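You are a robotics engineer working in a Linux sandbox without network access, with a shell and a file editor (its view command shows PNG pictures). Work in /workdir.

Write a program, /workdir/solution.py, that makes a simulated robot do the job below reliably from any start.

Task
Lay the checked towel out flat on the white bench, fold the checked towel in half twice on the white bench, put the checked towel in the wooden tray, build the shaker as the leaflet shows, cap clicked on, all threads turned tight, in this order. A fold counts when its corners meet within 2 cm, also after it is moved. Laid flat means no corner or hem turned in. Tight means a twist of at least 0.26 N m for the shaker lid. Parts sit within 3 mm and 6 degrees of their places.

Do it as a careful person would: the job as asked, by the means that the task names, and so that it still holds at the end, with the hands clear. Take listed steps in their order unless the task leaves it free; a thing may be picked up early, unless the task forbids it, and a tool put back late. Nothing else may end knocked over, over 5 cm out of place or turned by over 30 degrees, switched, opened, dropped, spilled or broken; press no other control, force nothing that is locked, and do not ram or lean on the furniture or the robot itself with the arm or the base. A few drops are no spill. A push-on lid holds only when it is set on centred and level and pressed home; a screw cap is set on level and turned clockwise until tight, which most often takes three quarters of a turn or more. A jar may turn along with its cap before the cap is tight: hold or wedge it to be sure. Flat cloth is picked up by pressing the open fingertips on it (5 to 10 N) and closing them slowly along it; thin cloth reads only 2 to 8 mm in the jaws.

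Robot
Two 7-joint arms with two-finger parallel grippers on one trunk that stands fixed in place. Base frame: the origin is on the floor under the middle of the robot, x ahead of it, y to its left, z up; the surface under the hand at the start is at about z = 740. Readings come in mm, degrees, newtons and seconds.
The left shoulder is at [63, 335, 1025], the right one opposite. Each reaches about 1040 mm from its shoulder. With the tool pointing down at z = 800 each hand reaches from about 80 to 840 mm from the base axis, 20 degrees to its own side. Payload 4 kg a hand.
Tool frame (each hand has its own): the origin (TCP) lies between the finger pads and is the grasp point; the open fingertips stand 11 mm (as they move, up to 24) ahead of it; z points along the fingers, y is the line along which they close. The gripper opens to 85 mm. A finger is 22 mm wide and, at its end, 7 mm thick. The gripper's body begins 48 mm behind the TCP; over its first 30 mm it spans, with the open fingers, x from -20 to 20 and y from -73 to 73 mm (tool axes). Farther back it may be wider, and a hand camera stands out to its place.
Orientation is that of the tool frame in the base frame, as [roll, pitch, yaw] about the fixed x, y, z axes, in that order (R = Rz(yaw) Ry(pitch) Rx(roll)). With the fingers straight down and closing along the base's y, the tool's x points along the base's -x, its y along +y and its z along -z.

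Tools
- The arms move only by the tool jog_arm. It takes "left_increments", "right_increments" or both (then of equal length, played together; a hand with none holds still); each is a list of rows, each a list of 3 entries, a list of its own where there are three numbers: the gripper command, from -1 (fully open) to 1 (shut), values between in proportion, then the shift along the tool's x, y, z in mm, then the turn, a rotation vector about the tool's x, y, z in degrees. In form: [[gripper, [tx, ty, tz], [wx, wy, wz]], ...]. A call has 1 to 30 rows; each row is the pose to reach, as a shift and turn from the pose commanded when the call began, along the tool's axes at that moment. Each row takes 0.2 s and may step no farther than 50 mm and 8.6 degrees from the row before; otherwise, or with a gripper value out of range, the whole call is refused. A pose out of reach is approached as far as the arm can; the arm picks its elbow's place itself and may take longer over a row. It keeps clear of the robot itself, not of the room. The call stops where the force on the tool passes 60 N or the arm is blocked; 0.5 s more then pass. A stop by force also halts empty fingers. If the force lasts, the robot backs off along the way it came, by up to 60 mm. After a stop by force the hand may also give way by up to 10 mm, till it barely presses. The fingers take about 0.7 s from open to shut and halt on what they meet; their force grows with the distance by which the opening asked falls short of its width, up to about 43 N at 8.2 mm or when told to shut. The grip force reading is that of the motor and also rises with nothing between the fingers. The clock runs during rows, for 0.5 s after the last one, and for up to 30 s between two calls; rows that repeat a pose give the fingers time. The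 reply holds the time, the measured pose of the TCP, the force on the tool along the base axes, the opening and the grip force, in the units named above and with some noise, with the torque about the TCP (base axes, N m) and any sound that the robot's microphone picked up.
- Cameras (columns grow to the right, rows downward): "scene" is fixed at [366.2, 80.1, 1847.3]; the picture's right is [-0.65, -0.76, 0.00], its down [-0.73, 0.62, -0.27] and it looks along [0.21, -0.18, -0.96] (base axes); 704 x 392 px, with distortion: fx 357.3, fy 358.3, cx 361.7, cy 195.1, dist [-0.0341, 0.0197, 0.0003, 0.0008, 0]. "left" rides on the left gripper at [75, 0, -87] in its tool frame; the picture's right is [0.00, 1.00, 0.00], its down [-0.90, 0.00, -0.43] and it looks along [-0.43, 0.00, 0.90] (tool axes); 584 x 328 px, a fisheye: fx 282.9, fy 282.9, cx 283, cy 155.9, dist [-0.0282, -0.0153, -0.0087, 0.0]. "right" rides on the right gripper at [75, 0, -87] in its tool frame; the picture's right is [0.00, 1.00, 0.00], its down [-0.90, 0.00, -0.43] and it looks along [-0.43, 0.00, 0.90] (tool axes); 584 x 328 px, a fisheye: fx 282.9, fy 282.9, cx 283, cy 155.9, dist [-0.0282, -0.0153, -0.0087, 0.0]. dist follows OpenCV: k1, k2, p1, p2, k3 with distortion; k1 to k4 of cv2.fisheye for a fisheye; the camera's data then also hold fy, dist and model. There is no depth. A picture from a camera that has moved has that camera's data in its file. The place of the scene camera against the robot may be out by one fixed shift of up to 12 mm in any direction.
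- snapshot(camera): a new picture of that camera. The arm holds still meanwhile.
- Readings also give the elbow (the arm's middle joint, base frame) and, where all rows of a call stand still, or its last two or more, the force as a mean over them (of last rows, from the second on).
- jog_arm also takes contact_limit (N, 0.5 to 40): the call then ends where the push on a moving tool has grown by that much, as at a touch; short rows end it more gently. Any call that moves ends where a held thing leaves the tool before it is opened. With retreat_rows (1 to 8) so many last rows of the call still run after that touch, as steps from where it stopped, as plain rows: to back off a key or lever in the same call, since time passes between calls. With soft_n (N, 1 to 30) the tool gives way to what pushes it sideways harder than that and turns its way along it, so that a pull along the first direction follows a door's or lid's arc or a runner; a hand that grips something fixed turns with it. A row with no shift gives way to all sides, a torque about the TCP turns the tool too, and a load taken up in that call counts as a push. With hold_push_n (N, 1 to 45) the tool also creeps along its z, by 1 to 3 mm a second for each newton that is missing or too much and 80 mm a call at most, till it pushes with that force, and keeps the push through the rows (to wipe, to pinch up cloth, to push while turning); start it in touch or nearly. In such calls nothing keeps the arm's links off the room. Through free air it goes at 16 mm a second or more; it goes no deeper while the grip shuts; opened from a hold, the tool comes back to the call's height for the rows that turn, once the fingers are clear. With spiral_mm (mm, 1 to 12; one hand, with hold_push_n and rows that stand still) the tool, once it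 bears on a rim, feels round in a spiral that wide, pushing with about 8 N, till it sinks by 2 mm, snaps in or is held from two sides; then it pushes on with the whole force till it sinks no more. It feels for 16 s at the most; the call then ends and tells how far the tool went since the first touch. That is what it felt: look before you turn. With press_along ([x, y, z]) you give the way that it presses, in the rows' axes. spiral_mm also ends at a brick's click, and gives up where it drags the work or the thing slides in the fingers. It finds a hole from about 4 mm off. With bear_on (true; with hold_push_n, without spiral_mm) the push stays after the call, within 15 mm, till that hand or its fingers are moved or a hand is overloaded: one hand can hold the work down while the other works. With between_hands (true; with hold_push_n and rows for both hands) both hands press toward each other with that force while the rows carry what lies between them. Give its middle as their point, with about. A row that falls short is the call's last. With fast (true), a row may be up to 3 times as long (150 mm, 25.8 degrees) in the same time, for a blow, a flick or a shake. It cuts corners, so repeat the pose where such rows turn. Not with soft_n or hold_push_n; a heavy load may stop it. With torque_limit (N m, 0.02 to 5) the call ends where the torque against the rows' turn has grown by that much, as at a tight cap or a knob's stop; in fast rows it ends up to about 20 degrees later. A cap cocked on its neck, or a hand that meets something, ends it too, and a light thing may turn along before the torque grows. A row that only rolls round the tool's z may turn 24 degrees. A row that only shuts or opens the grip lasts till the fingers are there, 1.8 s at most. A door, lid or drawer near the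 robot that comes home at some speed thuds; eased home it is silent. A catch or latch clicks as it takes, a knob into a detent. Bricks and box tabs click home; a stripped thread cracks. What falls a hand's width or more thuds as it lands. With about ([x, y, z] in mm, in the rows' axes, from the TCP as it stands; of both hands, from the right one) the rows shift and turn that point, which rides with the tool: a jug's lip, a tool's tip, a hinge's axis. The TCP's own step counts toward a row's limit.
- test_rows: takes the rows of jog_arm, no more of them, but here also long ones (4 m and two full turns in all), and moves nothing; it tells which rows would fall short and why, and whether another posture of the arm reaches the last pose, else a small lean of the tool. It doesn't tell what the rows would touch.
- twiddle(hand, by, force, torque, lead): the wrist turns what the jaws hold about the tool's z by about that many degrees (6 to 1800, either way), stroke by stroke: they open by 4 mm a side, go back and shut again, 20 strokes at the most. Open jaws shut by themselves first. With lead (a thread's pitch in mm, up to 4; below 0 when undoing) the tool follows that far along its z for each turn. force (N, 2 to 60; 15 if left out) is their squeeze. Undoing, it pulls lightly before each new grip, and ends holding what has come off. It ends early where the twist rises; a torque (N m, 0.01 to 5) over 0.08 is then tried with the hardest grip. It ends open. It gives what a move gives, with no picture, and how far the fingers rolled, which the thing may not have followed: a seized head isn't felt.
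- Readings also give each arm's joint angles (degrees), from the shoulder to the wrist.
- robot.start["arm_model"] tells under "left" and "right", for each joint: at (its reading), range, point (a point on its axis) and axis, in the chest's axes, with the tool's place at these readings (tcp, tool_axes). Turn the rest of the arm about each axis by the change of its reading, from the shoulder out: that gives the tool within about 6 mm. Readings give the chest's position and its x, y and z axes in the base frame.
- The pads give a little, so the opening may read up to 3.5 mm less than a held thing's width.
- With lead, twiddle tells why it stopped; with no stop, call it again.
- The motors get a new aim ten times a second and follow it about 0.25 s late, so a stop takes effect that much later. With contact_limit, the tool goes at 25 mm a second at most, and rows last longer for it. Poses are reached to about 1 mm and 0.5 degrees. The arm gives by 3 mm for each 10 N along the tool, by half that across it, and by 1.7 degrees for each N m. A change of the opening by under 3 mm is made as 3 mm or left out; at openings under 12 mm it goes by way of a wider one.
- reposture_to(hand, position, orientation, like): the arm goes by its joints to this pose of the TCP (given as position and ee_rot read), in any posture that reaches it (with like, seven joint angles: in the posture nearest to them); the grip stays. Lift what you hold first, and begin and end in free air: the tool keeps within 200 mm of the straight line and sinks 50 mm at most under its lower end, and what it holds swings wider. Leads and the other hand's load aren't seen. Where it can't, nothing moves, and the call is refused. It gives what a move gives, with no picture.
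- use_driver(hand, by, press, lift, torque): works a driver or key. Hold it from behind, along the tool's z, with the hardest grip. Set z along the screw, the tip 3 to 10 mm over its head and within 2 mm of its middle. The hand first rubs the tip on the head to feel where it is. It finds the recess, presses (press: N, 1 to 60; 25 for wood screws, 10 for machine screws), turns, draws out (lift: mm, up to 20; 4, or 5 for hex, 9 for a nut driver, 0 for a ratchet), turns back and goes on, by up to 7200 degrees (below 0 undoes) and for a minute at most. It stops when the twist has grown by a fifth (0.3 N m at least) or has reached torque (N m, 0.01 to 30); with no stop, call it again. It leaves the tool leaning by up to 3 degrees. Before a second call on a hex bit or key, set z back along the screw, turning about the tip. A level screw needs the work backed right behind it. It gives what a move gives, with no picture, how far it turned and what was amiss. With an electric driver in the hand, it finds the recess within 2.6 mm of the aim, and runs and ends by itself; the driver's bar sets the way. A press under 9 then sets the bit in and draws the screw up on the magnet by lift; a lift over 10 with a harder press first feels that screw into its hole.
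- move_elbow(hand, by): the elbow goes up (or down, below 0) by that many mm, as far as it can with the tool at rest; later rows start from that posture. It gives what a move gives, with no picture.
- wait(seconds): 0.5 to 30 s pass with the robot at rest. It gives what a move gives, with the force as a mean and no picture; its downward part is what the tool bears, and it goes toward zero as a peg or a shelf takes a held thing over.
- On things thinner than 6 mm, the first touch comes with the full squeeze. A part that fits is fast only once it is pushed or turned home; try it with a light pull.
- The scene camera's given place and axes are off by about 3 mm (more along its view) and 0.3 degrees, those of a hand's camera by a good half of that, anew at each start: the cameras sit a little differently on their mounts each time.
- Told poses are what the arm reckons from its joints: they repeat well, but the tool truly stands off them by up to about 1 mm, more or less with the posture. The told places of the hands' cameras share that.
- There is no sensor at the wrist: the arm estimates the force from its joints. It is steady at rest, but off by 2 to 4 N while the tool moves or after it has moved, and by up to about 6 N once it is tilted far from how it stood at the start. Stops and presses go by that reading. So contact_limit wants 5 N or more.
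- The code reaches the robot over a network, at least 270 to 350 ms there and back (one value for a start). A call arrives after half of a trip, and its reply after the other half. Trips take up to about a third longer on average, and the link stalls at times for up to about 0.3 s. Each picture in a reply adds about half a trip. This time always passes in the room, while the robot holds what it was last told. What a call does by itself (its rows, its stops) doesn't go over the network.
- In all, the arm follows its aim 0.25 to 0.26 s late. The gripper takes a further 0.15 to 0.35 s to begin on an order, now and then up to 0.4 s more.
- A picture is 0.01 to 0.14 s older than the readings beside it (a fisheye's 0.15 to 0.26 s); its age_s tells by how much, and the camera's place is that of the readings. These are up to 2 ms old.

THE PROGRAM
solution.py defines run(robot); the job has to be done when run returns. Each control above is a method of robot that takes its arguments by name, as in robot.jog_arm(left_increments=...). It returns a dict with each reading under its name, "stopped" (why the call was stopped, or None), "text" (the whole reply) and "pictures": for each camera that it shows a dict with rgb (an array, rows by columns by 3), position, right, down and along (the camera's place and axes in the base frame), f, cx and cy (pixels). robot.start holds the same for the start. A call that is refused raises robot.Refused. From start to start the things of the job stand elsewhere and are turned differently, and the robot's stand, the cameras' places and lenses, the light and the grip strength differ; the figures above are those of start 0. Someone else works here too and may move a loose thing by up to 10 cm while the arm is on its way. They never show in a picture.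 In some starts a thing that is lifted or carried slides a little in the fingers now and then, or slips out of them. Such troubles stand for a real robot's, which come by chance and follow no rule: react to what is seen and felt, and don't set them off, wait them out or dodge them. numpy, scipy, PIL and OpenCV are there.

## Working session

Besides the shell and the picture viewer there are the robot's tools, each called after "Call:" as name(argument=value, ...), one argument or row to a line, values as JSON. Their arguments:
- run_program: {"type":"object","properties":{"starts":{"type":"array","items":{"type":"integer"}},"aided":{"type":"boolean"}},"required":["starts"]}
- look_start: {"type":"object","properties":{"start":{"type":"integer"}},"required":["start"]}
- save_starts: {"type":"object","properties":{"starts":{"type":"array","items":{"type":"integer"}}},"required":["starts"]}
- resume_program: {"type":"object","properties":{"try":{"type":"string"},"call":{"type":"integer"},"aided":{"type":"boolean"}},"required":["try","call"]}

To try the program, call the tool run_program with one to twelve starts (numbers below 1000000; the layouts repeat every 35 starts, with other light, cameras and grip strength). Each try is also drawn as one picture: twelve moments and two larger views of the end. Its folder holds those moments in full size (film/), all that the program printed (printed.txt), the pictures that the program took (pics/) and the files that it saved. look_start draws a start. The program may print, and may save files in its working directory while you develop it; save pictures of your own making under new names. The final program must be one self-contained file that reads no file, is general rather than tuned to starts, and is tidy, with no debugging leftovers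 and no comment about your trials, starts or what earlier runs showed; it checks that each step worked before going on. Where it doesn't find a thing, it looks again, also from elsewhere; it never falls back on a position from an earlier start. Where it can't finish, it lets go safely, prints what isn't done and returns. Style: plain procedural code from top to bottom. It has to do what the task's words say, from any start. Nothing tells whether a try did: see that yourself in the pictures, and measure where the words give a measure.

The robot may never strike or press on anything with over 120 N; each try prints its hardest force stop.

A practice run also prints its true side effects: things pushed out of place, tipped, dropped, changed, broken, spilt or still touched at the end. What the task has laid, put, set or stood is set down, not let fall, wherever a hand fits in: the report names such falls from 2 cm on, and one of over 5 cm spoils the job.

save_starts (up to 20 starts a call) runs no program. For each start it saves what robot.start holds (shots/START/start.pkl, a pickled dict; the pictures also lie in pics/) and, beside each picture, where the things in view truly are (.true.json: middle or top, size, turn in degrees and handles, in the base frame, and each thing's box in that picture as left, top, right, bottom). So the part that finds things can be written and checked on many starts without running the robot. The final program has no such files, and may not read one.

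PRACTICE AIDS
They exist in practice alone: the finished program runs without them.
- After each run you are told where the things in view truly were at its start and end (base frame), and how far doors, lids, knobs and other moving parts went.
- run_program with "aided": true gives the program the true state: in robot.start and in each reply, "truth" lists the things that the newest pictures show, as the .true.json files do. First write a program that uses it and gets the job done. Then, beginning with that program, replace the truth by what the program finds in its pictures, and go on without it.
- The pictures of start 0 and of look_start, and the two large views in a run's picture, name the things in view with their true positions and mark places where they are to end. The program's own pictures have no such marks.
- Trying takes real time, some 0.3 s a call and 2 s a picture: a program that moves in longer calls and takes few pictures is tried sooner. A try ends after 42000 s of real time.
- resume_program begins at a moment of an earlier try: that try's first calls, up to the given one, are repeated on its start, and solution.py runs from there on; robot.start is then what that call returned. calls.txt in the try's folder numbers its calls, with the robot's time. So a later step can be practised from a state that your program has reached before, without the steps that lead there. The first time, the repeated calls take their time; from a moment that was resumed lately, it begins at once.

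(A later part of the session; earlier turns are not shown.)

```bash
cd /workdir; cat src/c_towel.py
```

```text
# ---------------------------------------------------------------- holding cloth

def clamp(hands):
    """Shuts the fingers with their full force, which they only reach once they are off the bench."""
    play({hand: [here(hand, 6), here(hand, 6, 3 * UP), here(hand, 0, 3 * UP), here(hand, 0, 3 * UP)] for hand in hands})
    for _ in range(3):
        weak = [hand for hand in hands if now["reply"][hand + "_finger_force"] < 19]
        if weak:
            play({hand: [here(hand, gap(hand) + 4, UP), here(hand, 0, UP), here(hand, 0, UP)] for hand in weak})


def pinch(spots, opening):
    """Presses the open fingertips on the cloth at {hand: (place, yaw)} and closes them along it."""
    aim.update({hand: (yaw, UPRIGHT) for hand, (place, yaw) in spots.items()})
    glide({hand: by_tips(hand, np.r_[place, TOP + 60], yaw, opening=opening) for hand, (place, yaw) in spots.items()})
    for opening in (opening, opening + 6, opening + 12):
        goals = {hand: by_tips(hand, np.r_[place, TOP + 8], yaw, opening=opening) for hand, (place, yaw) in spots.items()}
        play({hand: line(pos(hand), rot(hand), *goal, step=99, count=3) + [goal] * 2 for hand, goal in goals.items()})
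        closing = [opening] * 3 + list(np.linspace(opening, 13, (opening - 8) // 5))
        bear({hand: [here(hand, g, rot(hand)[:, 2] * (tip_reach(opening) - tip_reach(g))) for g in closing] for hand in spots}, 7)
        clamp(list(spots))
        spots = {hand: spots[hand] for hand in spots if gap(hand) < 0.5}
        if not spots:
            return
        play({hand: [here(hand, opening + 6)] * 2 for hand in spots})
    raise Trouble("the fingers did not catch the towel")


def sweep(goals, count, power=1.0, yaws=None, tilt=None):
    """Carries pinched cloth to {hand: fingertips}. With a power over 1 it goes across early and up or down late."""
    paths = {}
    for hand, goal in goals.items():
        start, (yaw0, tilt0) = tip(hand), aim[hand]
        aim[hand] = yaw1, tilt1 = yaws[hand] if yaws else yaw0, tilt0 if tilt is None else tilt
        offset = turn_vector(rot(hand) @ by_tips(hand, start, yaw0, tilt0)[1].T)
        paths[hand] = []
        for s in np.arange(1, count + 1) / count:
            tips = start + (goal - start) * [1 - (1 - s) ** power, 1 - (1 - s) ** power, s]
            r = by_tips(hand, tips, yaw0 + (yaw1 - yaw0) * s, np.multiply(tilt0, 1 - s) + np.multiply(tilt1, s))[1]
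            r = turn(offset * (1 - s)) @ r
            paths[hand].append((tips - 24 * r[:, 2], r, 0))
    play(paths)
    check_held(goals)


def check_held(hands):
    if any(gap(hand) < 0.4 for hand in hands):
        raise Trouble("the towel slipped out of the fingers")


def let_go(hands, opening, rise=80):
    play({hand: [here(hand, opening)] * 3 + line(pos(hand), rot(hand), *here(hand, opening, (UP - rot(hand)[:, 2]) * rise / 2), count=5)
          for hand in hands})


def scoop(hand, place, inward, opening):
    """Takes the cloth by an edge that lies on the bench: one finger holds it down while the other slides in under it."""
    def pose(g, lead=0):
        tilt = np.cross(np.r_[inward, 0], UP) * min(10, math.degrees(math.asin(2 / (g + 7))))
        p, r, _ = by_tips(hand, np.r_[place + inward * (opening - 10 - g / 2), TOP + 9], yaw_across(inward, 0), tilt, g)
        return p, r, max(13, g - lead)
    first = pose(opening)
    move(hand, first[0] + 50 * UP, first[1], opening)
    play({hand: line(pos(hand), rot(hand), *first, count=3) + [first] * 2})
    closing = [pose(g, 5) for g in np.linspace(opening, 13, (opening - 8) // 5)]
    bear({hand: [first] * 3 + closing}, 7, press_along=downward(hand))
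    clamp([hand])
    log("    >> scoop", gap(hand))  #dev
    return 1.2 < gap(hand) < 6


def grip_overhang(hand, place, inward, r, opening, way, bite):
    """Takes a hem that hangs over the bench's edge by its two faces. The lower fingertip follows way: (inward, z)."""
    side = np.sign(r[:2, 1] @ inward)
    drift = (r[:2, 2] - inward * (r[:2, 2] @ inward)) / -r[2, 2]

    def pose(s, z, g=opening):
        return by_finger(np.r_[place + inward * s + drift * (TOP + 8 - z), z], r, g, side)
    entry = pose(*way[0])
    move(hand, pose(way[0][0], TOP + 50)[0], r, opening)
    move(hand, pose(way[0][0], TOP + 8)[0])
    if move(hand, entry[0], step=5, contact_limit=10):
        raise Trouble("there is no room for the fingers beside the bench")
    play({hand: line(pos(hand), rot(hand), *pose(*way[1]), count=3) + [pose(*point) for point in way[2:] + way[-1:]]})
    tw("under", hand)  #dev
    last, z = way[-1]
    closing = [pose(last + (bite - last) * s, z, opening + (13 - opening) * s) for s in (0.2, 0.4, 0.6, 0.8, 1, 1)]
    play({hand: closing + [pose(bite, z, 0)] * 3})
    if now["reply"][hand + "_finger_force"] < 19:
        clamp([hand])
    log("    >> overhang", gap(hand))  #dev
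    check_held([hand])


def slide_off(hand, way):
    """Opens a little, with the lower finger kept still, and draws the fingers out sideways."""
    tips, r = tip(hand), rot(hand)
    return [by_finger(tips + [way * s, 0, 0], r, 13, -1) for s in (0, 0, *range(0, 50, 5))]


def smooth(hand, place, inward):
    """Strokes the top layer out to this place with the shut fingertips, and presses it down there."""
    def pose(s, z):
        tips = np.r_[place + inward * s, z]
        r = rolled(hand, tips, 5)
        return tips - 24 * r[:, 2], r, 0
    stroke = [pose(40, TOP + z) for z in (65, 65, 40, 20)] + [pose(s, TOP + 14) for s in range(40, -1, -8)]
    play({hand: [here(hand, now[hand], 30 * UP)] + stroke})
    bear({hand: [here(hand, 0)] * 4}, 9, press_along=downward(hand))
    play({hand: [here(hand, 0, z * UP) for z in (5, 15, 50)]})


# ---------------------------------------------------------------- the towel

LONG, WIDE = 452.0, 314.0
OVER = 8  #dev
PULLS = (60, 28)  #dev
LEAN = 40  #dev
GRIP_AT = 78  #dev


def look_pose(hand, centre):
    """A pose beside centre from which the hand's camera looks straight down."""
    side = 1 if hand == "left" else -1
    return np.r_[centre + [0, side * 165], TOP + 260], turn([-25 * side, 0, 0]) @ down(-90 * side), 85


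def look_down(centre):
    goals = {hand: look_pose(hand, np.array(centre, float)) for hand in HANDS}
    for hand in reversed(HANDS):
        if np.linalg.norm(turn_vector(goals[hand][1] @ rot(hand).T)) > 50:
            swing(hand, *goals[hand][:2])
    glide(goals)
    return [snap(hand) for hand in HANDS]


def find_scene():
    """Finds the towel, the bench's front edge, the foot of the leaflet and the tray."""
    first = [prepared(now["robot"].start["pictures"][hand], 85) for hand in HANDS]
    if now["reply"]["right_joint angles"][1] < 0 or now["reply"]["right_elbow"][1] < -450:
        call("move_elbow", hand="right", by=120)
    swing("left", [430, 200, 1080], down(-120))
    first.append(snap("left"))
    outline = towel_outline(first, (550, -100), 450)
    centres = [(520, -100), (520, 80), (520, -250)]
    if outline is not None:
        centres.insert(0, outline.mean(0))
    for _ in range(6):
        centre = centres.pop(0)
        mark("start")  #dev
        pics = look_down(centre)
        outline = towel_outline(pics, centre, 330)
        if outline is not None and np.linalg.norm(outline.mean(0) - centre) < 25:
            break
        if outline is not None:
            centres.insert(0, outline.mean(0))
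        if not centres:
            raise Trouble("the towel was not found")
    if outline is None:
        raise Trouble("the towel was not found")
    middle, near = outline.mean(0), outline[:, 0].min()
    edge = front_edge(pics, middle[1], near - 150, near + 25) or front_edge(look_down(centre - [80, 0]), middle[1], near - 220, near + 25)
    if edge is None:
        raise Trouble("the bench's edge was not found")
    scene.update(middle=middle, outline=outline, edge=edge, foot=leaflet_foot(pics, middle[1], edge + 385, edge + 560))
    scene["tray"] = tray_pose(first + pics, middle + [30, 320], edge) or look_at_tray(middle + [30, 320])
    log("    >> scene", middle.round(), round(edge, 1), [round(scene["foot"](middle[1] + y)) for y in (-156, 156)], scene["tray"])  #dev
    return pics


def look_at_tray(guess):
    for shift in ((60, 0), (20, 120), (160, 40), (-40, 0)):
        p = np.r_[guess + shift, TOP + 270]
        swing("left", p, lean("left", p, 0))
        tray = tray_pose([snap("left")], guess, scene["edge"])
        if tray:
            log("    >> tray", tray)  #dev
            return tray
    raise Trouble("the tray was not found")


def tray_rim(near, far):
    """The y of the tray's rightmost point between these distances from the bench's edge."""
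    centre, angle = scene["tray"]
    corners = [centre + (a * heading(angle) + b * heading(angle + 90))[:2] for a, b in ((-145, 110), (-145, -110), (145, -110), (145, 110))]
    rim = np.vstack([np.linspace(a, b, 40) for a, b in zip(corners, corners[1:])])
    return rim[(rim[:, 0] > scene["edge"] + near) & (rim[:, 0] < scene["edge"] + far), 1].min(initial=1000)


def abreast(y, x, z):
    """Both hands side by side about y, as far apart as they hold the towel."""
    half = min(WIDE - 26, np.linalg.norm(tip("left") - tip("right"))) / 2
    return {"left": np.array([x, y + half, z]), "right": np.array([x, y - half, z])}


def pinch_row(cells, row, left, right, opening):
    """Pinches the towel with both hands, at these offsets (away, to the left) from the two outer squares of a row."""
    a, b = check_at(cells, row, 7)[0], check_at(cells, row, 0)[0]
    across = unit(a - b)
    axes = np.array([-left_of(across), across])
    pinch({"left": (a + left @ axes, yaw_across(axes[0], -90)), "right": (b + right @ axes, yaw_across(axes[0], 90))}, opening)


def shake_out(outline):
    """Lifts the crumpled towel by two points on its far side, so that its flaps fall open, and lays it down again."""
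    x, y = outline.mean(0)
    pinch({"left": (np.array([x + 36, outline[:, 1].max() - 39]), -90), "right": (np.array([x + 73, y - 149]), 90)}, 50)
    left, right = y + 131, y - 145
    sweep({"left": np.array([x + 3, left, TOP + 290]), "right": np.array([x + 3, right, TOP + 325])}, 12)
    sweep({"left": np.array([x + 163, left, TOP + 270]), "right": np.array([x + 163, right, TOP + 305])}, 7)
    sweep({"left": np.array([x - 92, left, TOP + 35]), "right": np.array([x - 127, right, TOP + 60])}, 14, 1.35)
    let_go(HANDS, 45)


def untuck(cells):
    """Lifts the far part of the towel and lays it down toward the robot, which draws a hem out from under it."""
    pinch_row(cells, 3, (0, -13), (0, -13), 50)
    x, y, _ = (tip("left") + tip("right")) / 2
    sweep(abreast(y, x + 20, TOP + 200), 10)
    sweep(abreast(y, x + 70, TOP + 185), 4)
    sweep(abreast(y, x - 70, TOP + 20), 12, 1.2)
    let_go(HANDS, 45)


def drape(cells, y):
    """Hangs the towel by its far hem in front of the bench, and draws it up over the edge."""
    edge = scene["edge"]
    far = min(scene["foot"](y - WIDE / 2) + 2, scene["foot"](y + WIDE / 2) + 2, edge + LONG + 13)
    pinch_row(cells, 0, (14, -7), (14, -20), 46)
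    held = abreast(y, 0, 0)
    to = lambda x, z: {hand: held[hand] + [x, 0, z] for hand in HANDS}
    sweep(to(edge - 25, TOP + 445), 22, 0.8, {"left": -90, "right": 90})
    sweep(to(edge - 20, TOP + 260), 6)
    sweep(to(far - 32, TOP + 25), 22)
    sweep(to(far - 32, TOP + 8), 2)
    play({hand: [here(hand, 14, (x, 0, 0)) for x in (0, 0, 5.5, 11, 16.5, 22)]
          + [here(hand, 30, (22 - 17 * s, 0, 70 * s)) for s in (0.25, 0.5, 0.75, 1)] for hand in HANDS})


def row_counts(cells, rows):
    return np.array([sum((row, column) in cells for column in range(8)) for row in range(rows)])


def lay_flat():
    y = min(scene["middle"][1], tray_rim(-50, LONG + 13) - WIDE / 2 - 11)
    centre = np.array([scene["middle"][0], y])
    shake_out(scene["outline"])
    draped = False
    for _ in range(6):
        mark("flat" if draped else "l1")  #dev
        pics = look_down(centre - [0 if draped else 17, 0])
        cells = lattice(pics, TOP + 2.5)
        counts = row_counts(cells, 10)
        log("    >> rows", counts, hem_reach(pics, cells, 0, 1) if cells else "")  #dev
        if counts[:4].sum() < 24:
            outline = towel_outline(pics, centre, 330)
            if outline is None:
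                raise Trouble("the towel was lost from sight")
            shake_out(outline)
            draped = False
        elif (hem_reach(pics, cells, 0, 1) <= 16).sum() >= 4:
            untuck(cells)
            draped = False
        elif draped and counts.min() >= 7 and counts.sum() >= 78:
            scene["cells"] = cells
            return
        else:
            drape(cells, y)
            draped = True
    raise Trouble("the towel would not lie flat")


def fold_across():
    """Lifts the towel by its middle line, so that it hangs doubled, and draws it on to the bench with its hems overhanging."""
    edge = scene["edge"]
    y = min(scene["middle"][1] + 12, tray_rim(-50, 240) - 171, tray_rim(160, 230) - 193)
    pinch_row(scene["cells"], 5, (4, -13), (5, 16), 44)
    span, skew = np.linalg.norm(tip("left") - tip("right")), 10
    left = y + WIDE / 2 - 18
    to = lambda x, z: {"left": np.array([x, left, z]), "right": np.array([x, left - span, z])}
    sweep(to(tip("left")[0], TOP + 250), 10, yaws={"left": -90, "right": 90})
    sweep(to(edge - 40, TOP + 250), 9)
    sweep(to(edge - 20, TOP + 160), 4)
    goals, slant = to(edge + 184, TOP + 12), math.degrees(skew / span)
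    goals["right"][0] += skew
    sweep(goals, 18, yaws={"left": slant - 90, "right": slant + 90}, tilt=(0, 20, 0))
    let_go(HANDS, 30)
    for shift in (165, 130):
        mark("f1")  #dev
        scene["cells"] = lattice(look_down((max(edge + shift, 235 + shift), y)), TOP + 6)
        counts = row_counts(scene["cells"], 8)
        log("    >> rows", counts)  #dev
        if counts[1:5].sum() >= 26 and counts[6:].sum() <= 3:
            return
    raise Trouble("the first fold is not even")


def carry(goals, rolls, count):
    """Carries the flap to {hand: fingertips}, while the hands roll to {hand: roll}."""
    paths = {}
    for hand, goal in goals.items():
        start, roll = tip(hand), now[hand + " roll"]
        offset = turn_vector(rot(hand) @ rolled(hand, start, roll).T)
        paths[hand] = []
        for s in np.arange(1, count + 1) / count:
            tips = start + (goal - start) * s
            r = turn(offset * (1 - s)) @ rolled(hand, tips, roll + (rolls[hand] - roll) * s)
            paths[hand].append((tips - 24 * r[:, 2], r, 0))
        now[hand + " roll"] = rolls[hand]
    play(paths)
    check_held(goals)


def take_left_side(cells):
    """The left hand takes the two overhanging corners, and the right hand the left end of the first fold."""
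    edge, ahead, leftward = scene["edge"], np.array([1.0, 0]), np.array([0, 1.0])
    square, away, across = check_at(cells, 5, 7)
    corner = np.array([edge - 16, (square - 22 * away + 7 * across)[1]])
    above = np.r_[corner + 20, TOP + 120]
    swing("left", above, rolled("left", above, -28))
    way = [(-16, TOP - 39), (12, TOP - 36), (12, TOP - 20), (14, TOP - 5), (19, TOP + 7)]
    grip_overhang("left", corner, -leftward, rolled("left", np.r_[corner, TOP], -28), 70, way, 26)
    tw("c shut", "left")  #dev
    square = check_at(cells, 0, 7)[0]
    above = np.r_[square + [0, -145], TOP + 190]
    swing("right", above, lean("right", above, 0))
    for attempt in range(4):
        above = np.r_[square + [0, -15], TOP + 110]
        move("right", above, lean("right", above, 0), 50)
        seen = end_check(snap("right"), square, ahead, leftward)
        log("    >> rod end moved", None if seen is None else (seen - square).round())  #dev
        if seen is not None and np.linalg.norm(seen - square) < 50:
            square = seen
        if scoop("right", square - 9 * away + (5 + 2 * attempt) * across, -across, 44 + 4 * attempt):
            return
        let_go(["right"], 44, 40)
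    raise Trouble("the fingers did not catch the end of the fold")


def slid_by(pics, corner, along):
    """How far the lower half has slid to the left at its near and its far end, going by its outer squares."""
    dots = np.array([p for pic in pics for p in dark_checks(pic, TOP + 4)]).reshape(-1, 2) - corner
    ahead, off = dots @ along, dots @ left_of(along) - 32
    outer = (off > -24) & (off < 7) & (ahead > 5) & (ahead < 240)
    halves = [off[outer & half] for half in (ahead < 120, ahead >= 120)]
    log("    >> outer", [h.round() for h in halves])  #dev
    return [np.median(half if len(half) else off[outer]) if outer.any() else 0 for half in halves]


def fold_along():
    """Turns the left half over on to the right one like a page, and aims it at where the lower corners are seen."""
    square, away, across = check_at(scene["cells"], 5, 0)
    near = square - 22 * away - 32 * across
    take_left_side(scene["cells"])
    span = np.linalg.norm((tip("right") - tip("left"))[:2]) + 2
    now.update({"left roll": -28, "right roll": 0})

    def flap(x, y, z, far_y, left_roll, right_roll, count):
        far = np.array([x + math.sqrt(span ** 2 - (far_y - y) ** 2), far_y, TOP + z + 3])
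        carry({"left": np.array([x, y, TOP + z]), "right": far}, {"left": left_roll, "right": right_roll}, count)
    x, y = scene["edge"] + 35, tip("left")[1] - 8
    rest = max(min(tray_rim(-50, 240) - 212, scene["middle"][1] - 28), near[1] + 30)
    flap(x, y, 45, (y + tip("right")[1]) / 2, -20, -10, 6)
    flap(x, rest + 255, 76, rest + 252, -10, -5, 8)
    flap(x, rest + 182, 126, rest + 179, 0, 0, 6)
    mark("f2 top")  #dev
    ahead, leftward = np.array([1.0, 0]), np.array([0, 1.0])
    near = end_check(snap("left"), np.array([x - 5, rest + 36]), -ahead, -leftward)
    far = end_check(snap("right"), np.array([x + 200, rest + 20]), ahead, -leftward)
    log("    >> base", near, far)  #dev
    if near is None and far is None:
        raise Trouble("the towel's lower half was not seen")
    near, far = far - [203, -20] if near is None else near, near + [203, -20] if far is None else far
    along = unit(far - near)
    near, far = near - 25 * along - 32 * left_of(along), far + 3 * along - 32 * left_of(along)

    def approach(short, z, roll, count):
        along = unit(far - near)
        x, y = near + 13 * along + (26 - OVER) * left_of(along)
        flap(x, y + short, z, (far + (24 - OVER) * left_of(along))[1] + short, roll, roll * 8 / 7, count)
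    approach(140, 122, 0, 2)
    for short, z, roll, count in ((PULLS[0], 42, 26, 9), (PULLS[1], 22, 31, 4)):
        log("    >> corners", near.round(), far.round())  #dev
        approach(short, z, roll, count)
        mark("f2 pull")  #dev
        slid = slid_by([snap(hand) for hand in HANDS], near, unit(far - near))
        near, far = near + leftward * slid[0], far + leftward * slid[1]
    log("    >> corners", near.round(), far.round())  #dev
    approach(0, 12, 35, 5)
    tw("f2 laid", "left")  #dev
    play({"left": slide_off("left", -1), "right": slide_off("right", 1)})
    tw("f2 open", "left")  #dev
    along = unit(far - near)
    across = left_of(along)
    move("right", pos("right") + [25, 0, 50])
    smooth("left", near + 22 * along + 16 * across, across)
    above = np.r_[max(near[0] + 80, 380), near[1] + 300, TOP + 220]
    move("left", above, lean("left", above, 0), 85)
    smooth("right", far - 25 * along + 14 * across, across)
    scene["packet"] = look_at_packet("right", (near + far) / 2 + across * WIDE / 4, 0, TOP + 9)


def look_at_packet(hand, guess, yaw, z):
    """The middle of the twice-folded towel and the direction of its long side, from the squares of its top layer."""
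    for shift, height in ((-20, 190), (20, 230), (-50, 230)):
        p = np.r_[guess + shift * heading(yaw)[:2], TOP + height]
        move(hand, p, lean(hand, p, yaw), 85)
        mark("packet")  #dev
        cells = lattice([snap(hand)], z)
        if cells:
            rows, columns = np.array(list(cells)).max(0)
            middle, along, across = check_at(cells, rows / 2, 0)
            middle = middle + across * (WIDE / 4 - 5)
            log("    >> packet", rows, columns, len(cells), middle.round(), round(bearing(along)), "off", round((middle - guess) @ across))  #dev
            if 3 <= rows <= 5 and columns <= 4:
                return middle, along
    log("    !! packet not recognised")  #dev
    return guess, heading(0)[:2]  #dev
    raise Trouble("the folded towel does not look right")


def put_in_tray():
    """Slides the packet a little over the bench's edge, takes all its layers there, and lays it down in the tray."""
    edge, (middle, along) = scene["edge"], scene["packet"]
    centre, angle = scene["tray"] = look_at_tray(scene["tray"][0])
    x, y = middle + along * LONG / 4
    stop = min(x + 11, edge + 210)
    hem = np.array([stop - 11 - LONG / 2, middle[1] - WIDE / 4 + GRIP_AT])
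    slope = LEAN if edge > 300 else 35
    r = turn([0, -slope, 0]) @ down(-90)
    aside = np.array([x + 32, y - 170, TOP + 220])
    move("right", aside, lean("right", aside, 0), 70)
    swing("left", np.r_[hem + [10, 0], TOP + 130], r)
    push = [(x + 32, z) for z in (90, 60, 25, 8, 2, 2)] + [(s, 2) for s in (*np.linspace(x + 32, stop, 12), stop)]
    play({"right": [by_tips("right", np.array([s, y, TOP + z]), 0, opening=70) for s, z in push]})
    tw("t pushed", "right")  #dev
    way = [(-9, TOP - 33), (19, TOP - 32), (19, TOP - 18), (19, TOP - 5), (22, TOP + 7)]
    grip_overhang("left", hem, np.array([1.0, 0]), r, 78 if slope < 40 else 72, way, 27)
    tw("t pinched", "left")  #dev
    play({"right": [here("right", 70, shift) for shift in ((6, 0, 8), (8, 0, 50), (40, -200, 190))]})
    aim["left"] = (-90, (0, -slope, 0))
    sweep({"left": np.r_[tip("left")[:2] + [170, 0], TOP + 265]}, 14, 0.8, tilt=UPRIGHT)
    along = heading(angle)[:2]
    centre = centre + left_of(along) * (GRIP_AT - WIDE / 4)
    sweep({"left": np.r_[centre + 112 * along, TOP + 265]}, 14, yaws={"left": angle - 90})
    tw("t hang", "left")  #dev
    sweep({"left": np.r_[centre + 112 * along, TOP + 235]}, 3)
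    sweep({"left": np.r_[centre - 86 * along, TOP + 15]}, 18, 1.3, tilt=np.r_[left_of(along), 0] * -30)
    tw("t laid", "left")  #dev
    tips, r = tip("left"), rot("left")
    side = np.sign(r[:2, 1] @ along)
    retreat = [(6, 0, 13), (6, 0, 13), (10, 0, 20), (10, 0, 26), (10, 0, 26)] + [(10 + 4 * k, 7 * k, 26) for k in range(1, 9)]
    play({"left": [by_finger(tips + np.r_[-along * back, z], r, opening, side) for back, z, opening in retreat]})
    middle, along = look_at_packet("left", scene["tray"][0], -90, TOP + 14)
    log("    >> in tray", (middle - scene["tray"][0]).round())  #dev
    return  #dev
    if np.linalg.norm(middle - scene["tray"][0]) > 45:
        raise Trouble("the towel does not lie well inside the tray")
```

```bash
cd /workdir; cat src/d_shaker.py
```

```text
# ---------------------------------------------------------------- the shaker's parts

# Width in the jaws, opening to come down with, radius; over the part's foot: where the fingertips meet something, where they hold.
PARTS = {"strainer": (9.3, 24, 27, 22, 24), "ball": (39, 60, 21, 0, 5), "ring": (60, 80, 32, 0, 1.5),
         "lid": (60.5, 80, 32, 0, 5), "cap": (26.7, 48, 15, 0, 6)}
# Height of a part's foot over the bench when it has been set on, and how much more means that it stands on a rim.
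SEATS = {"strainer": (129, 8), "ring": (124.5, 8), "lid": (143, 3.5), "cap": (157.5, 7)}
# Where the right hand looks over the parts: ahead of the bench's edge, to the left of the towel's middle, pitch.
LOOKOUTS = ((160, -223, 0), (290, -263, -20), (130, -70, 0), (320, -90, -10), (90, -330, 0))

loose = {}  # the parts still to be put in, and where they were last seen


def open_bench(name):
    """A test for the points where this part may lie."""
    taken = [(loose["strainer"], 35)] if name == "ball" and loose.get("strainer") is not None else []
    if scene.get("held"):
        taken += [(scene["work"] + [0, y], radius) for y, radius in ((0, 45), (70, 80), (150, 90))]
    taken += [(p, 22) for p in scene["outline"][::60]]
    rim = tray_rim(-50, 600)

    def test(points):
        x, y = points[..., 0], points[..., 1]
        far = np.maximum(scene["foot"](y) + 10, scene["edge"] + 410) if name in PARTS else scene["edge"] + 450
        good = (x > scene["edge"] - 5) & (x < far) & (y < rim - 10)
        for (a, b), radius in taken:
            good &= (x - a) ** 2 + (y - b) ** 2 > radius ** 2
        return good
    return test


def note_parts(pics):
    centre = np.array([scene["edge"] + 215, scene["middle"][1] - 170])
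    for name in loose:
        test = open_bench(name)
        place, score = max((spot(pic, name, centre, 330, allowed=test) for pic in pics), key=lambda found: found[1])
        loose[name] = place if score >= 1 else None
        log("    >> seen", name, place.round(), round(float(score), 1))  #dev
    if not scene.get("held"):
        scene["bottle"] = bottle_pose(pics, centre, 330, open_bench("bottle"))
        log("    >> seen bottle", scene["bottle"])  #dev


def fly(p, yaw=0, tilt=UPRIGHT):
    """Takes the empty right hand to a place, over the top of everything."""
    r = lean("right", p, yaw, tilt)
    if np.linalg.norm((p - pos("right"))[:2]) > 130 or np.linalg.norm(turn_vector(r @ rot("right").T)) > 25:
        if pos("right")[2] < TOP + 215:
            move("right", np.r_[pos("right")[:2], TOP + 230])
        above = np.r_[p[:2], max(p[2], TOP + 230)]
        swing("right", above, lean("right", above, yaw, tilt))
    move("right", p, r, 85)


def survey(wanted=None):
    """Looks over the parts from two places, and from more as long as the wanted one is not seen."""
    pics = []
    for x, y, pitch in LOOKOUTS:
        fly(np.array([scene["edge"] + x, scene["middle"][1] + y, TOP + 270]), 0, (0, pitch, 0))
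        mark("survey")  #dev
        pics.append(snap("right"))
        if len(pics) >= 2:
            note_parts(pics)
            if wanted is None or dict(loose, bottle=scene["bottle"])[wanted] is not None:
                return pics
    raise Trouble(f"the {wanted} was not found")


def locate(name):
    """Looks at a part from right above it, and gives that picture."""
    for _ in range(6):
        if loose[name] is None:
            survey(name)
        guess = loose[name]
        fly(np.r_[guess, TOP + 190])
        mark("close " + name)  #dev
        pic = snap("right")
        place, score = spot(pic, name, guess, 110, allowed=open_bench(name))
        log("    >> close", name, (place - scene["bias"]).round(1), round(float(score), 1))  #dev
        loose[name] = place - scene["bias"] if score >= 1 else None
        if score >= 1 and np.linalg.norm(place - guess) < 25:
            return pic
    raise Trouble(f"the {name} was not found")


def obstacles(but):
    """What stands about on the bench, as (place, radius, top)."""
    things = [(place, PARTS[name][2] + 22 * (name == "ring"), TOP + 48) for name, place in loose.items() if place is not None and name != but]
    if scene["bottle"] and but != "bottle":
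        middle, tilt, _ = scene["bottle"]
        things.append((middle[:2], 34 if tilt < 20 else 80, TOP + 174))
    return things


def lowest(place, r, drop, things):
    """The lowest height at which the right hand, with a load that reaches down by drop, clears everything here."""
    outline = ((place, 48, -drop), (place, 78, 30), (place + 75 * r[:2, 0], 38, 55))
    return max([TOP + 20 + drop] + [top + 10 - under for centre, radius, top in things for p, reach, under in outline
                                    if np.linalg.norm(p - centre) < radius + reach])


def free_yaw(centre, opening, things):
    """The least turn of the hand at which its fingers, and beside the bottle its body, have room."""
    def room(yaw):
        ahead, across = heading(yaw)[:2], heading(yaw + 90)[:2]
        fingers = [(centre + side * across * (opening / 2 + s), 12) for side in (1, -1) for s in (0, 12)]
        body = [(centre + side * across * 55, 22) for side in (1, -1)] + [(centre + 75 * ahead, 35)]
        return min([6] + [np.linalg.norm(p - place) - radius - reach for place, radius, top in things
                          for p, reach in fingers + body * (top > TOP + 60)])
    return max(range(-90, 91, 10), key=lambda yaw: room(yaw) - abs(yaw) / 30)


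def grasp(name):
    """Feels for the surface beside a part and takes the part. Gives the TCP's place as seen from the middle of its foot."""
    width, opening, _, met, held = PARTS[name]
    for _ in range(5):
        pic, centre, things = locate(name), loose[name], obstacles(name)
        loop = [(centre + 44 * heading(loop_heading(pic, centre, TOP + 12))[:2], 24, TOP)] if name == "ring" else []
        yaw = free_yaw(centre, opening, things + loop)
        r = lean("right", np.r_[centre, TOP + 70], yaw)
        place, reach = centre - 10 * r[:2, 2], tip_reach(opening)
        if abs(yaw) > 25:
            swing("right", np.r_[place, TOP + 200], r)
        move("right", np.r_[place, max(TOP + 58 + reach, lowest(place, r, reach, things))], r, opening)
        touched = sink("right", TOP - 7 + met + reach)
        level = pos("right")[2] - reach - met
        log("    >> touch", name, yaw, touched, round(level, 1))  #dev
        if touched and level < TOP + 13:
            play({"right": [(np.r_[place, level + held + tip_reach(width)], r, opening)] * 2})
            jaws("right", 0)
            log("    >> got", name, gap("right"))  #dev
            if holds(name):
                return pos("right") - np.r_[centre, level]
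            jaws("right", opening)
        move("right", np.r_[place, TOP + 190])
    raise Trouble(f"the {name} could not be picked up")


def holds(name):
    width, slack = (60, 6) if name == "bottle" else (PARTS[name][0], 9 if name == "ball" else 4.5)
    return abs(gap("right") - width) < slack


def bring(name, grip, place):
    """Carries a part low over the bench to above this place. Tells whether it is still in the fingers."""
    start, r, things = pos("right")[:2], rot("right"), obstacles(name)
    stops = np.linspace(start, place + grip[:2], 2 + int(np.linalg.norm(place + grip[:2] - start) / 28))
    heights = [lowest(p, r, grip[2], things) for p in stops]
    way = [np.r_[p, max(heights[max(k - 1, 0):k + 2])] for k, p in enumerate(stops)] + [np.r_[stops[-1], heights[-1]]] * 2
    way[0][2] = max(way[0][2], pos("right")[2])
    play({"right": [(p, r, 0) for p in way]})
    if holds(name):
        return True
    log("    >> SLIPPED", name)  #dev
    if name in loose:
        loose[name] = pos("right")[:2]
    rise()
    return False


def rise(z=TOP + 230):
    move("right", np.r_[pos("right")[:2], max(z, pos("right")[2])], step=30)


def set_down(name, grip, place):
    if bring(name, grip, place):
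        sink("right", TOP - 8 + grip[2])
        jaws("right", PARTS[name][1])
        loose[name] = place
        rise(TOP + 190)


def free_place(pics, near):
    """An even, empty place among the parts."""
    points = grid((scene["edge"] + 200, scene["middle"][1] - 265), 190, TOP + 4, 2.0)
    steps = [np.hypot(*np.gradient(cv2.GaussianBlur(np.log(sample(pic, points).mean(-1) + 0.1), (7, 7), 0))) for pic in pics]
    seen = np.isfinite(steps)
    even = seen.any(0) & (np.where(seen, steps, 0).sum(0) < 0.05 * seen.sum(0))
    room = np.minimum(2 * cv2.distanceTransform(np.uint8(even), cv2.DIST_L2, 3), 30)
    for place, radius, _ in obstacles(None):
        room += np.minimum(np.linalg.norm(points[..., :2] - place, axis=-1) - radius - 50, 0)
    inside = (abs(points[..., 0] - points[..., 0].mean()) < 165) & (abs(points[..., 1] - points[..., 1].mean()) < 60)
    score = np.where(inside, room - np.linalg.norm(points[..., :2] - near, axis=-1) / 60, -999)
    return points[np.unravel_index(score.argmax(), score.shape)][:2]


def make_room(pics):
    """Moves the parts that lie where the towel is to be spread. Tells whether the hand went over to them."""
    def in_the_way():
        return [name for name, place in loose.items() if place is not None and place[1] > scene["middle"][1] - WIDE / 2 - 28]
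    note_parts(pics)
    if not in_the_way():
        return False
    move("left", pos("left") + [0, 100, 0])
    pics = survey()
    for _ in range(4):
        for name in in_the_way():
            place = free_place(pics, loose[name])
            log("    >> clear", name, place)  #dev
            set_down(name, grasp(name), place)
    rise()
    return True


# ---------------------------------------------------------------- the bottle

def locate_bottle():
    for _ in range(6):
        if scene["bottle"] is None:
            survey("bottle")
        guess = scene["bottle"][0][:2]
        fly(np.r_[guess, TOP + 250])
        mark("close bottle")  #dev
        scene["bottle"] = bottle_pose([snap("right")], guess, 180, open_bench("bottle"))
        log("    >> close bottle", scene["bottle"])  #dev
        if scene["bottle"] and np.linalg.norm(scene["bottle"][0][:2] - guess) < 30:
            return scene["bottle"]
    raise Trouble("the bottle was not found")


def raise_bottle(middle, tilt, az):
    """Stands a toppled bottle up. Where the hand can't get at it for that, it lays it nearer, with its mouth ahead."""
    p, yaw = middle + 12 * bottle_axis(tilt, az), float(np.clip(az, -160, 170))
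    for pitch in np.arange(tilt - (58 if abs(az) < 60 else 90), -41, -1):
        r = turn(UP * yaw) @ turn([0, pitch, 0]) @ down(0)
        if wrist_span("right", p, r) < 716:
            break
    slant, (x, y) = tilt - pitch, scene["work"]
    swing("right", p - 70 * r[:, 2] + 70 * UP, r)
    move("right", p - 70 * r[:, 2], r, 85)
    move("right", p - 2 * r[:, 2], step=15, contact_limit=12)
    jaws("right", 0)
    if slant < 76:
        place, height, r = np.array([max(x + 60, 560), y]), 87, turn(UP * -10) @ turn([0, -slant, 0]) @ down(0)
    else:
        place, height, r = np.array([min(x, 520), y - 20]), 31, turn([0, 90 - slant, 0]) @ down(0)
    log("    >> raise", slant, pitch, yaw, gap("right"))  #dev
    if holds("bottle"):
        move("right", p + [-25, 0, 90], step=20)
    if holds("bottle") and abs(yaw) > 60:
        swing("right", np.r_[place, TOP + 150], r)
    if holds("bottle"):
        move("right", np.r_[place, TOP + 150], r, step=30)
    if holds("bottle"):
        move("right", np.r_[place, TOP + height + 16], step=20)
        sink("right", TOP + height - 12)
    scene["bottle"] = (pos("right"), 0, 0)
    jaws("right", 85)
    move("right", pos("right") - 60 * rot("right")[:, 2] + 10 * UP, step=20)
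    rise(TOP + 260)


def shift_bottle(centre):
    """Carries the standing bottle to the work place. Tells whether it got there."""
    r = lean("right", np.r_[centre, TOP + 185], 0)
    move("right", np.r_[centre, TOP + 185], r)
    if not move("right", np.r_[centre, TOP + 118], step=15, contact_limit=10):
        jaws("right", 0)
    there = holds("bottle") and bring("bottle", np.array([0, 0, 118]), scene["work"]) and sink("right", TOP + 100)
    scene["bottle"] = (pos("right"), 0, 0)
    jaws("right", 85)
    rise(TOP + 250)
    return there


def hold_bottle():
    """The left hand takes the bottle from the side. Tells whether it has it."""
    r = turn(heading(-175) * 60) @ down(95)
    p = np.r_[scene["work"] - 6 * heading(-85)[:2], TOP + 63]
    swing("left", np.r_[scene["work"] + [0, 190], TOP + 190], r)
    move("left", p - 80 * r[:, 2], r, 85)
    move("left", p, step=15)
    jaws("left", 0)
    scene["held"] = abs(gap("left") - 59) < 6
    if not scene["held"]:
        release_bottle()
    return scene["held"]


def release_bottle():
    jaws("left", 85)
    move("left", pos("left") - 110 * rot("left")[:, 2])
    move("left", pos("left") + [0, 90, 70])


def stand_bottle():
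    scene.update(outline=np.empty((0, 2)), bottle=None)
    scene["work"] = np.array([min(scene["edge"] + 250, 580), min(scene["middle"][1] - 3, tray_rim(100, 400) - 170)])
    placed = False
    for _ in range(10):
        middle, tilt, az = locate_bottle()
        if tilt > 20:
            raise_bottle(middle, tilt, az)
            placed = False
        elif not placed or np.linalg.norm(middle[:2] - scene["work"]) > 10:
            placed = shift_bottle(middle[:2])
        elif hold_bottle():
            scene["bottle"] = (np.r_[scene["work"], TOP + 75], 0, 0)
            return
    raise Trouble("the bottle could not be stood up and held")


# ---------------------------------------------------------------- building the shaker

def side_place():
    """A clear place beside the bottle."""
    x, y = scene["work"] + [110, -95]
    return np.array([min(x, scene["foot"](y) - 65), y])


def seat(name, grip):
    """Lowers the held part on to the bottle, feeling round for its place if it bears on a rim. Tells whether it went in."""
    height, slack = SEATS[name]
    for spiral in (5, 8, 0):
        sink("right", TOP + height + grip[2] - 6)
        log("    >> seat", name, round(pos("right")[2] - grip[2], 1), (pos("right") - grip)[:2] - scene["work"])  #dev
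        tw("seat " + name, "right")  #dev
        if pos("right")[2] - grip[2] < TOP + height + slack:
            return holds(name)
        if spiral and holds(name):
            bear({"right": [here("right", 0)] * 3}, 10, spiral_mm=spiral, press_along=downward("right"))
    return False


def fit(name, finish):
    """Fetches a part, brings it over the bottle and finishes it there. The lid and the cap are first set level on the bench."""
    for _ in range(5):
        grip = grasp(name)
        if name in ("lid", "cap") and np.linalg.norm(loose[name] - side_place()) > 20:
            set_down(name, grip, side_place())
        elif bring(name, grip, scene["work"]):
            if finish(name, grip):
                del loose[name]
                rise()
                return
            rise(TOP + 190 + grip[2])
            set_down(name, grip, side_place())
    raise Trouble(f"the {name} could not be put on")


def drop_in(name, grip):
    if sink("right", TOP + 147 + grip[2], 8):
        return False
    jaws("right", 52)
    return True


def set_on(name, grip):
    if not seat(name, grip):
        return False
    jaws("right", PARTS[name][1] - 8)
    return True


def twist(by, **options):
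    """Turns the lid stroke by stroke. Gives how far the fingers rolled, and whether the twist rose."""
    stopped = call("twiddle", hand="right", by=by, force=20, lead=math.copysign(3.5, by), **options)
    now["right"] = gap("right")
    return abs(float(re.search(r"fingers rolled: (\S+)", now["reply"]["text"])[1])), "torque" in stopped


def screw_on(name, grip):
    if not seat(name, grip):
        return False
    total, tight = 0, False
    while not tight and total < 2000:
        rolled_by, tight = twist(1080, torque=0.42)
        total += max(rolled_by, 1 if tight else 300)
    tw("screwed", "right")  #dev
    if tight and total > 250:
        jaws("right", 76)
        return True
    twist(-total - 180 if tight else -180)
    jaws("right", 0)
    return False


def click_on(name, grip):
    now["heard"] = ""
    clicked = lambda: bool(re.search("snap|click", now["heard"]))
    if not seat(name, grip):
        return False
    bear({"right": [here("right", 0)] * 10}, 45, press_along=downward("right"))
    tw("pressed", "right")  #dev
    jaws("right", 40)
    for _ in range(3):
        if not clicked():
            move("right", np.r_[pos("right")[:2], TOP + 215], step=15)
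            jaws("right", 0)
            sink("right", TOP + 192)
            bear({"right": [here("right", 0)] * 10}, 45, press_along=downward("right"))
            tw("pressed again", "right")  #dev
    if not clicked():
        raise Trouble("the cap was not heard to click")
    return True


def true_up_camera():
    """The strainer in the bottle's mouth is at a known place: where the camera sees it tells the camera's own error."""
    fly(np.r_[scene["work"], TOP + 300])
    mark("bias")  #dev
    place, score = spot(snap("right"), "strainer", scene["work"], 15, TOP + SEATS["strainer"][0])
    log("    >> bias", (place - scene["work"]).round(1), round(float(score), 1))  #dev
    if score >= 1 and np.linalg.norm(place - scene["work"]) < 6:
        scene["bias"] = place - scene["work"]


def build_shaker():
    stand_bottle()
    fit("ball", drop_in)
    fit("strainer", set_on)
    true_up_camera()
    fit("ring", set_on)
    fit("lid", screw_on)
    fit("cap", click_on)
    release_bottle()
    tw("end", "right")  #dev


# ---------------------------------------------------------------- the job

def spread_towel():
    if make_room(find_scene()):
        outline = towel_outline(look_down(scene["middle"]), scene["middle"], 330)
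        scene["outline"] = scene["outline"] if outline is None else outline
    lay_flat()


def let_go_safely():
    """Lowers what the hands hold till it is borne, opens them and draws them back."""
    for hand in reversed(HANDS):
        try:
            if now[hand] == 0 and gap(hand) > 0.4 and not (hand == "left" and scene.get("held")):
                move(hand, pos(hand) - UP * max(0, tip(hand)[2] - TOP - 15), step=5, contact_limit=8)
            jaws(hand, min(85, gap(hand) + 25))
            move(hand, pos(hand) - 70 * rot(hand)[:, 2] + 30 * UP, step=20)
        except (Trouble, now["robot"].Refused):
            print(f"The {hand} hand could not be drawn back.")


def run(robot):
    for memory in (now, aim, scene, loose):
        memory.clear()
    now.update(robot=robot, reply=robot.start, heard="", left=85, right=85)
    scene.update(bias=np.zeros(2))
    loose.update(dict.fromkeys(PARTS))
    steps = [("laying the towel flat", spread_towel), ("the first fold", fold_across), ("the second fold", fold_along),
             ("putting the towel in the tray", put_in_tray), ("building the shaker", build_shaker)]
    return dev_run(steps)  #dev
    for k, (_, step) in enumerate(steps):
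        try:
            step()
        except (Trouble, robot.Refused) as trouble:
            let_go_safely()
            print(f"Stopped: {trouble}. Not done: {', '.join(name for name, _ in steps[k:])}.")
            return
    print("The towel lies folded in the tray and the shaker is built.")
```

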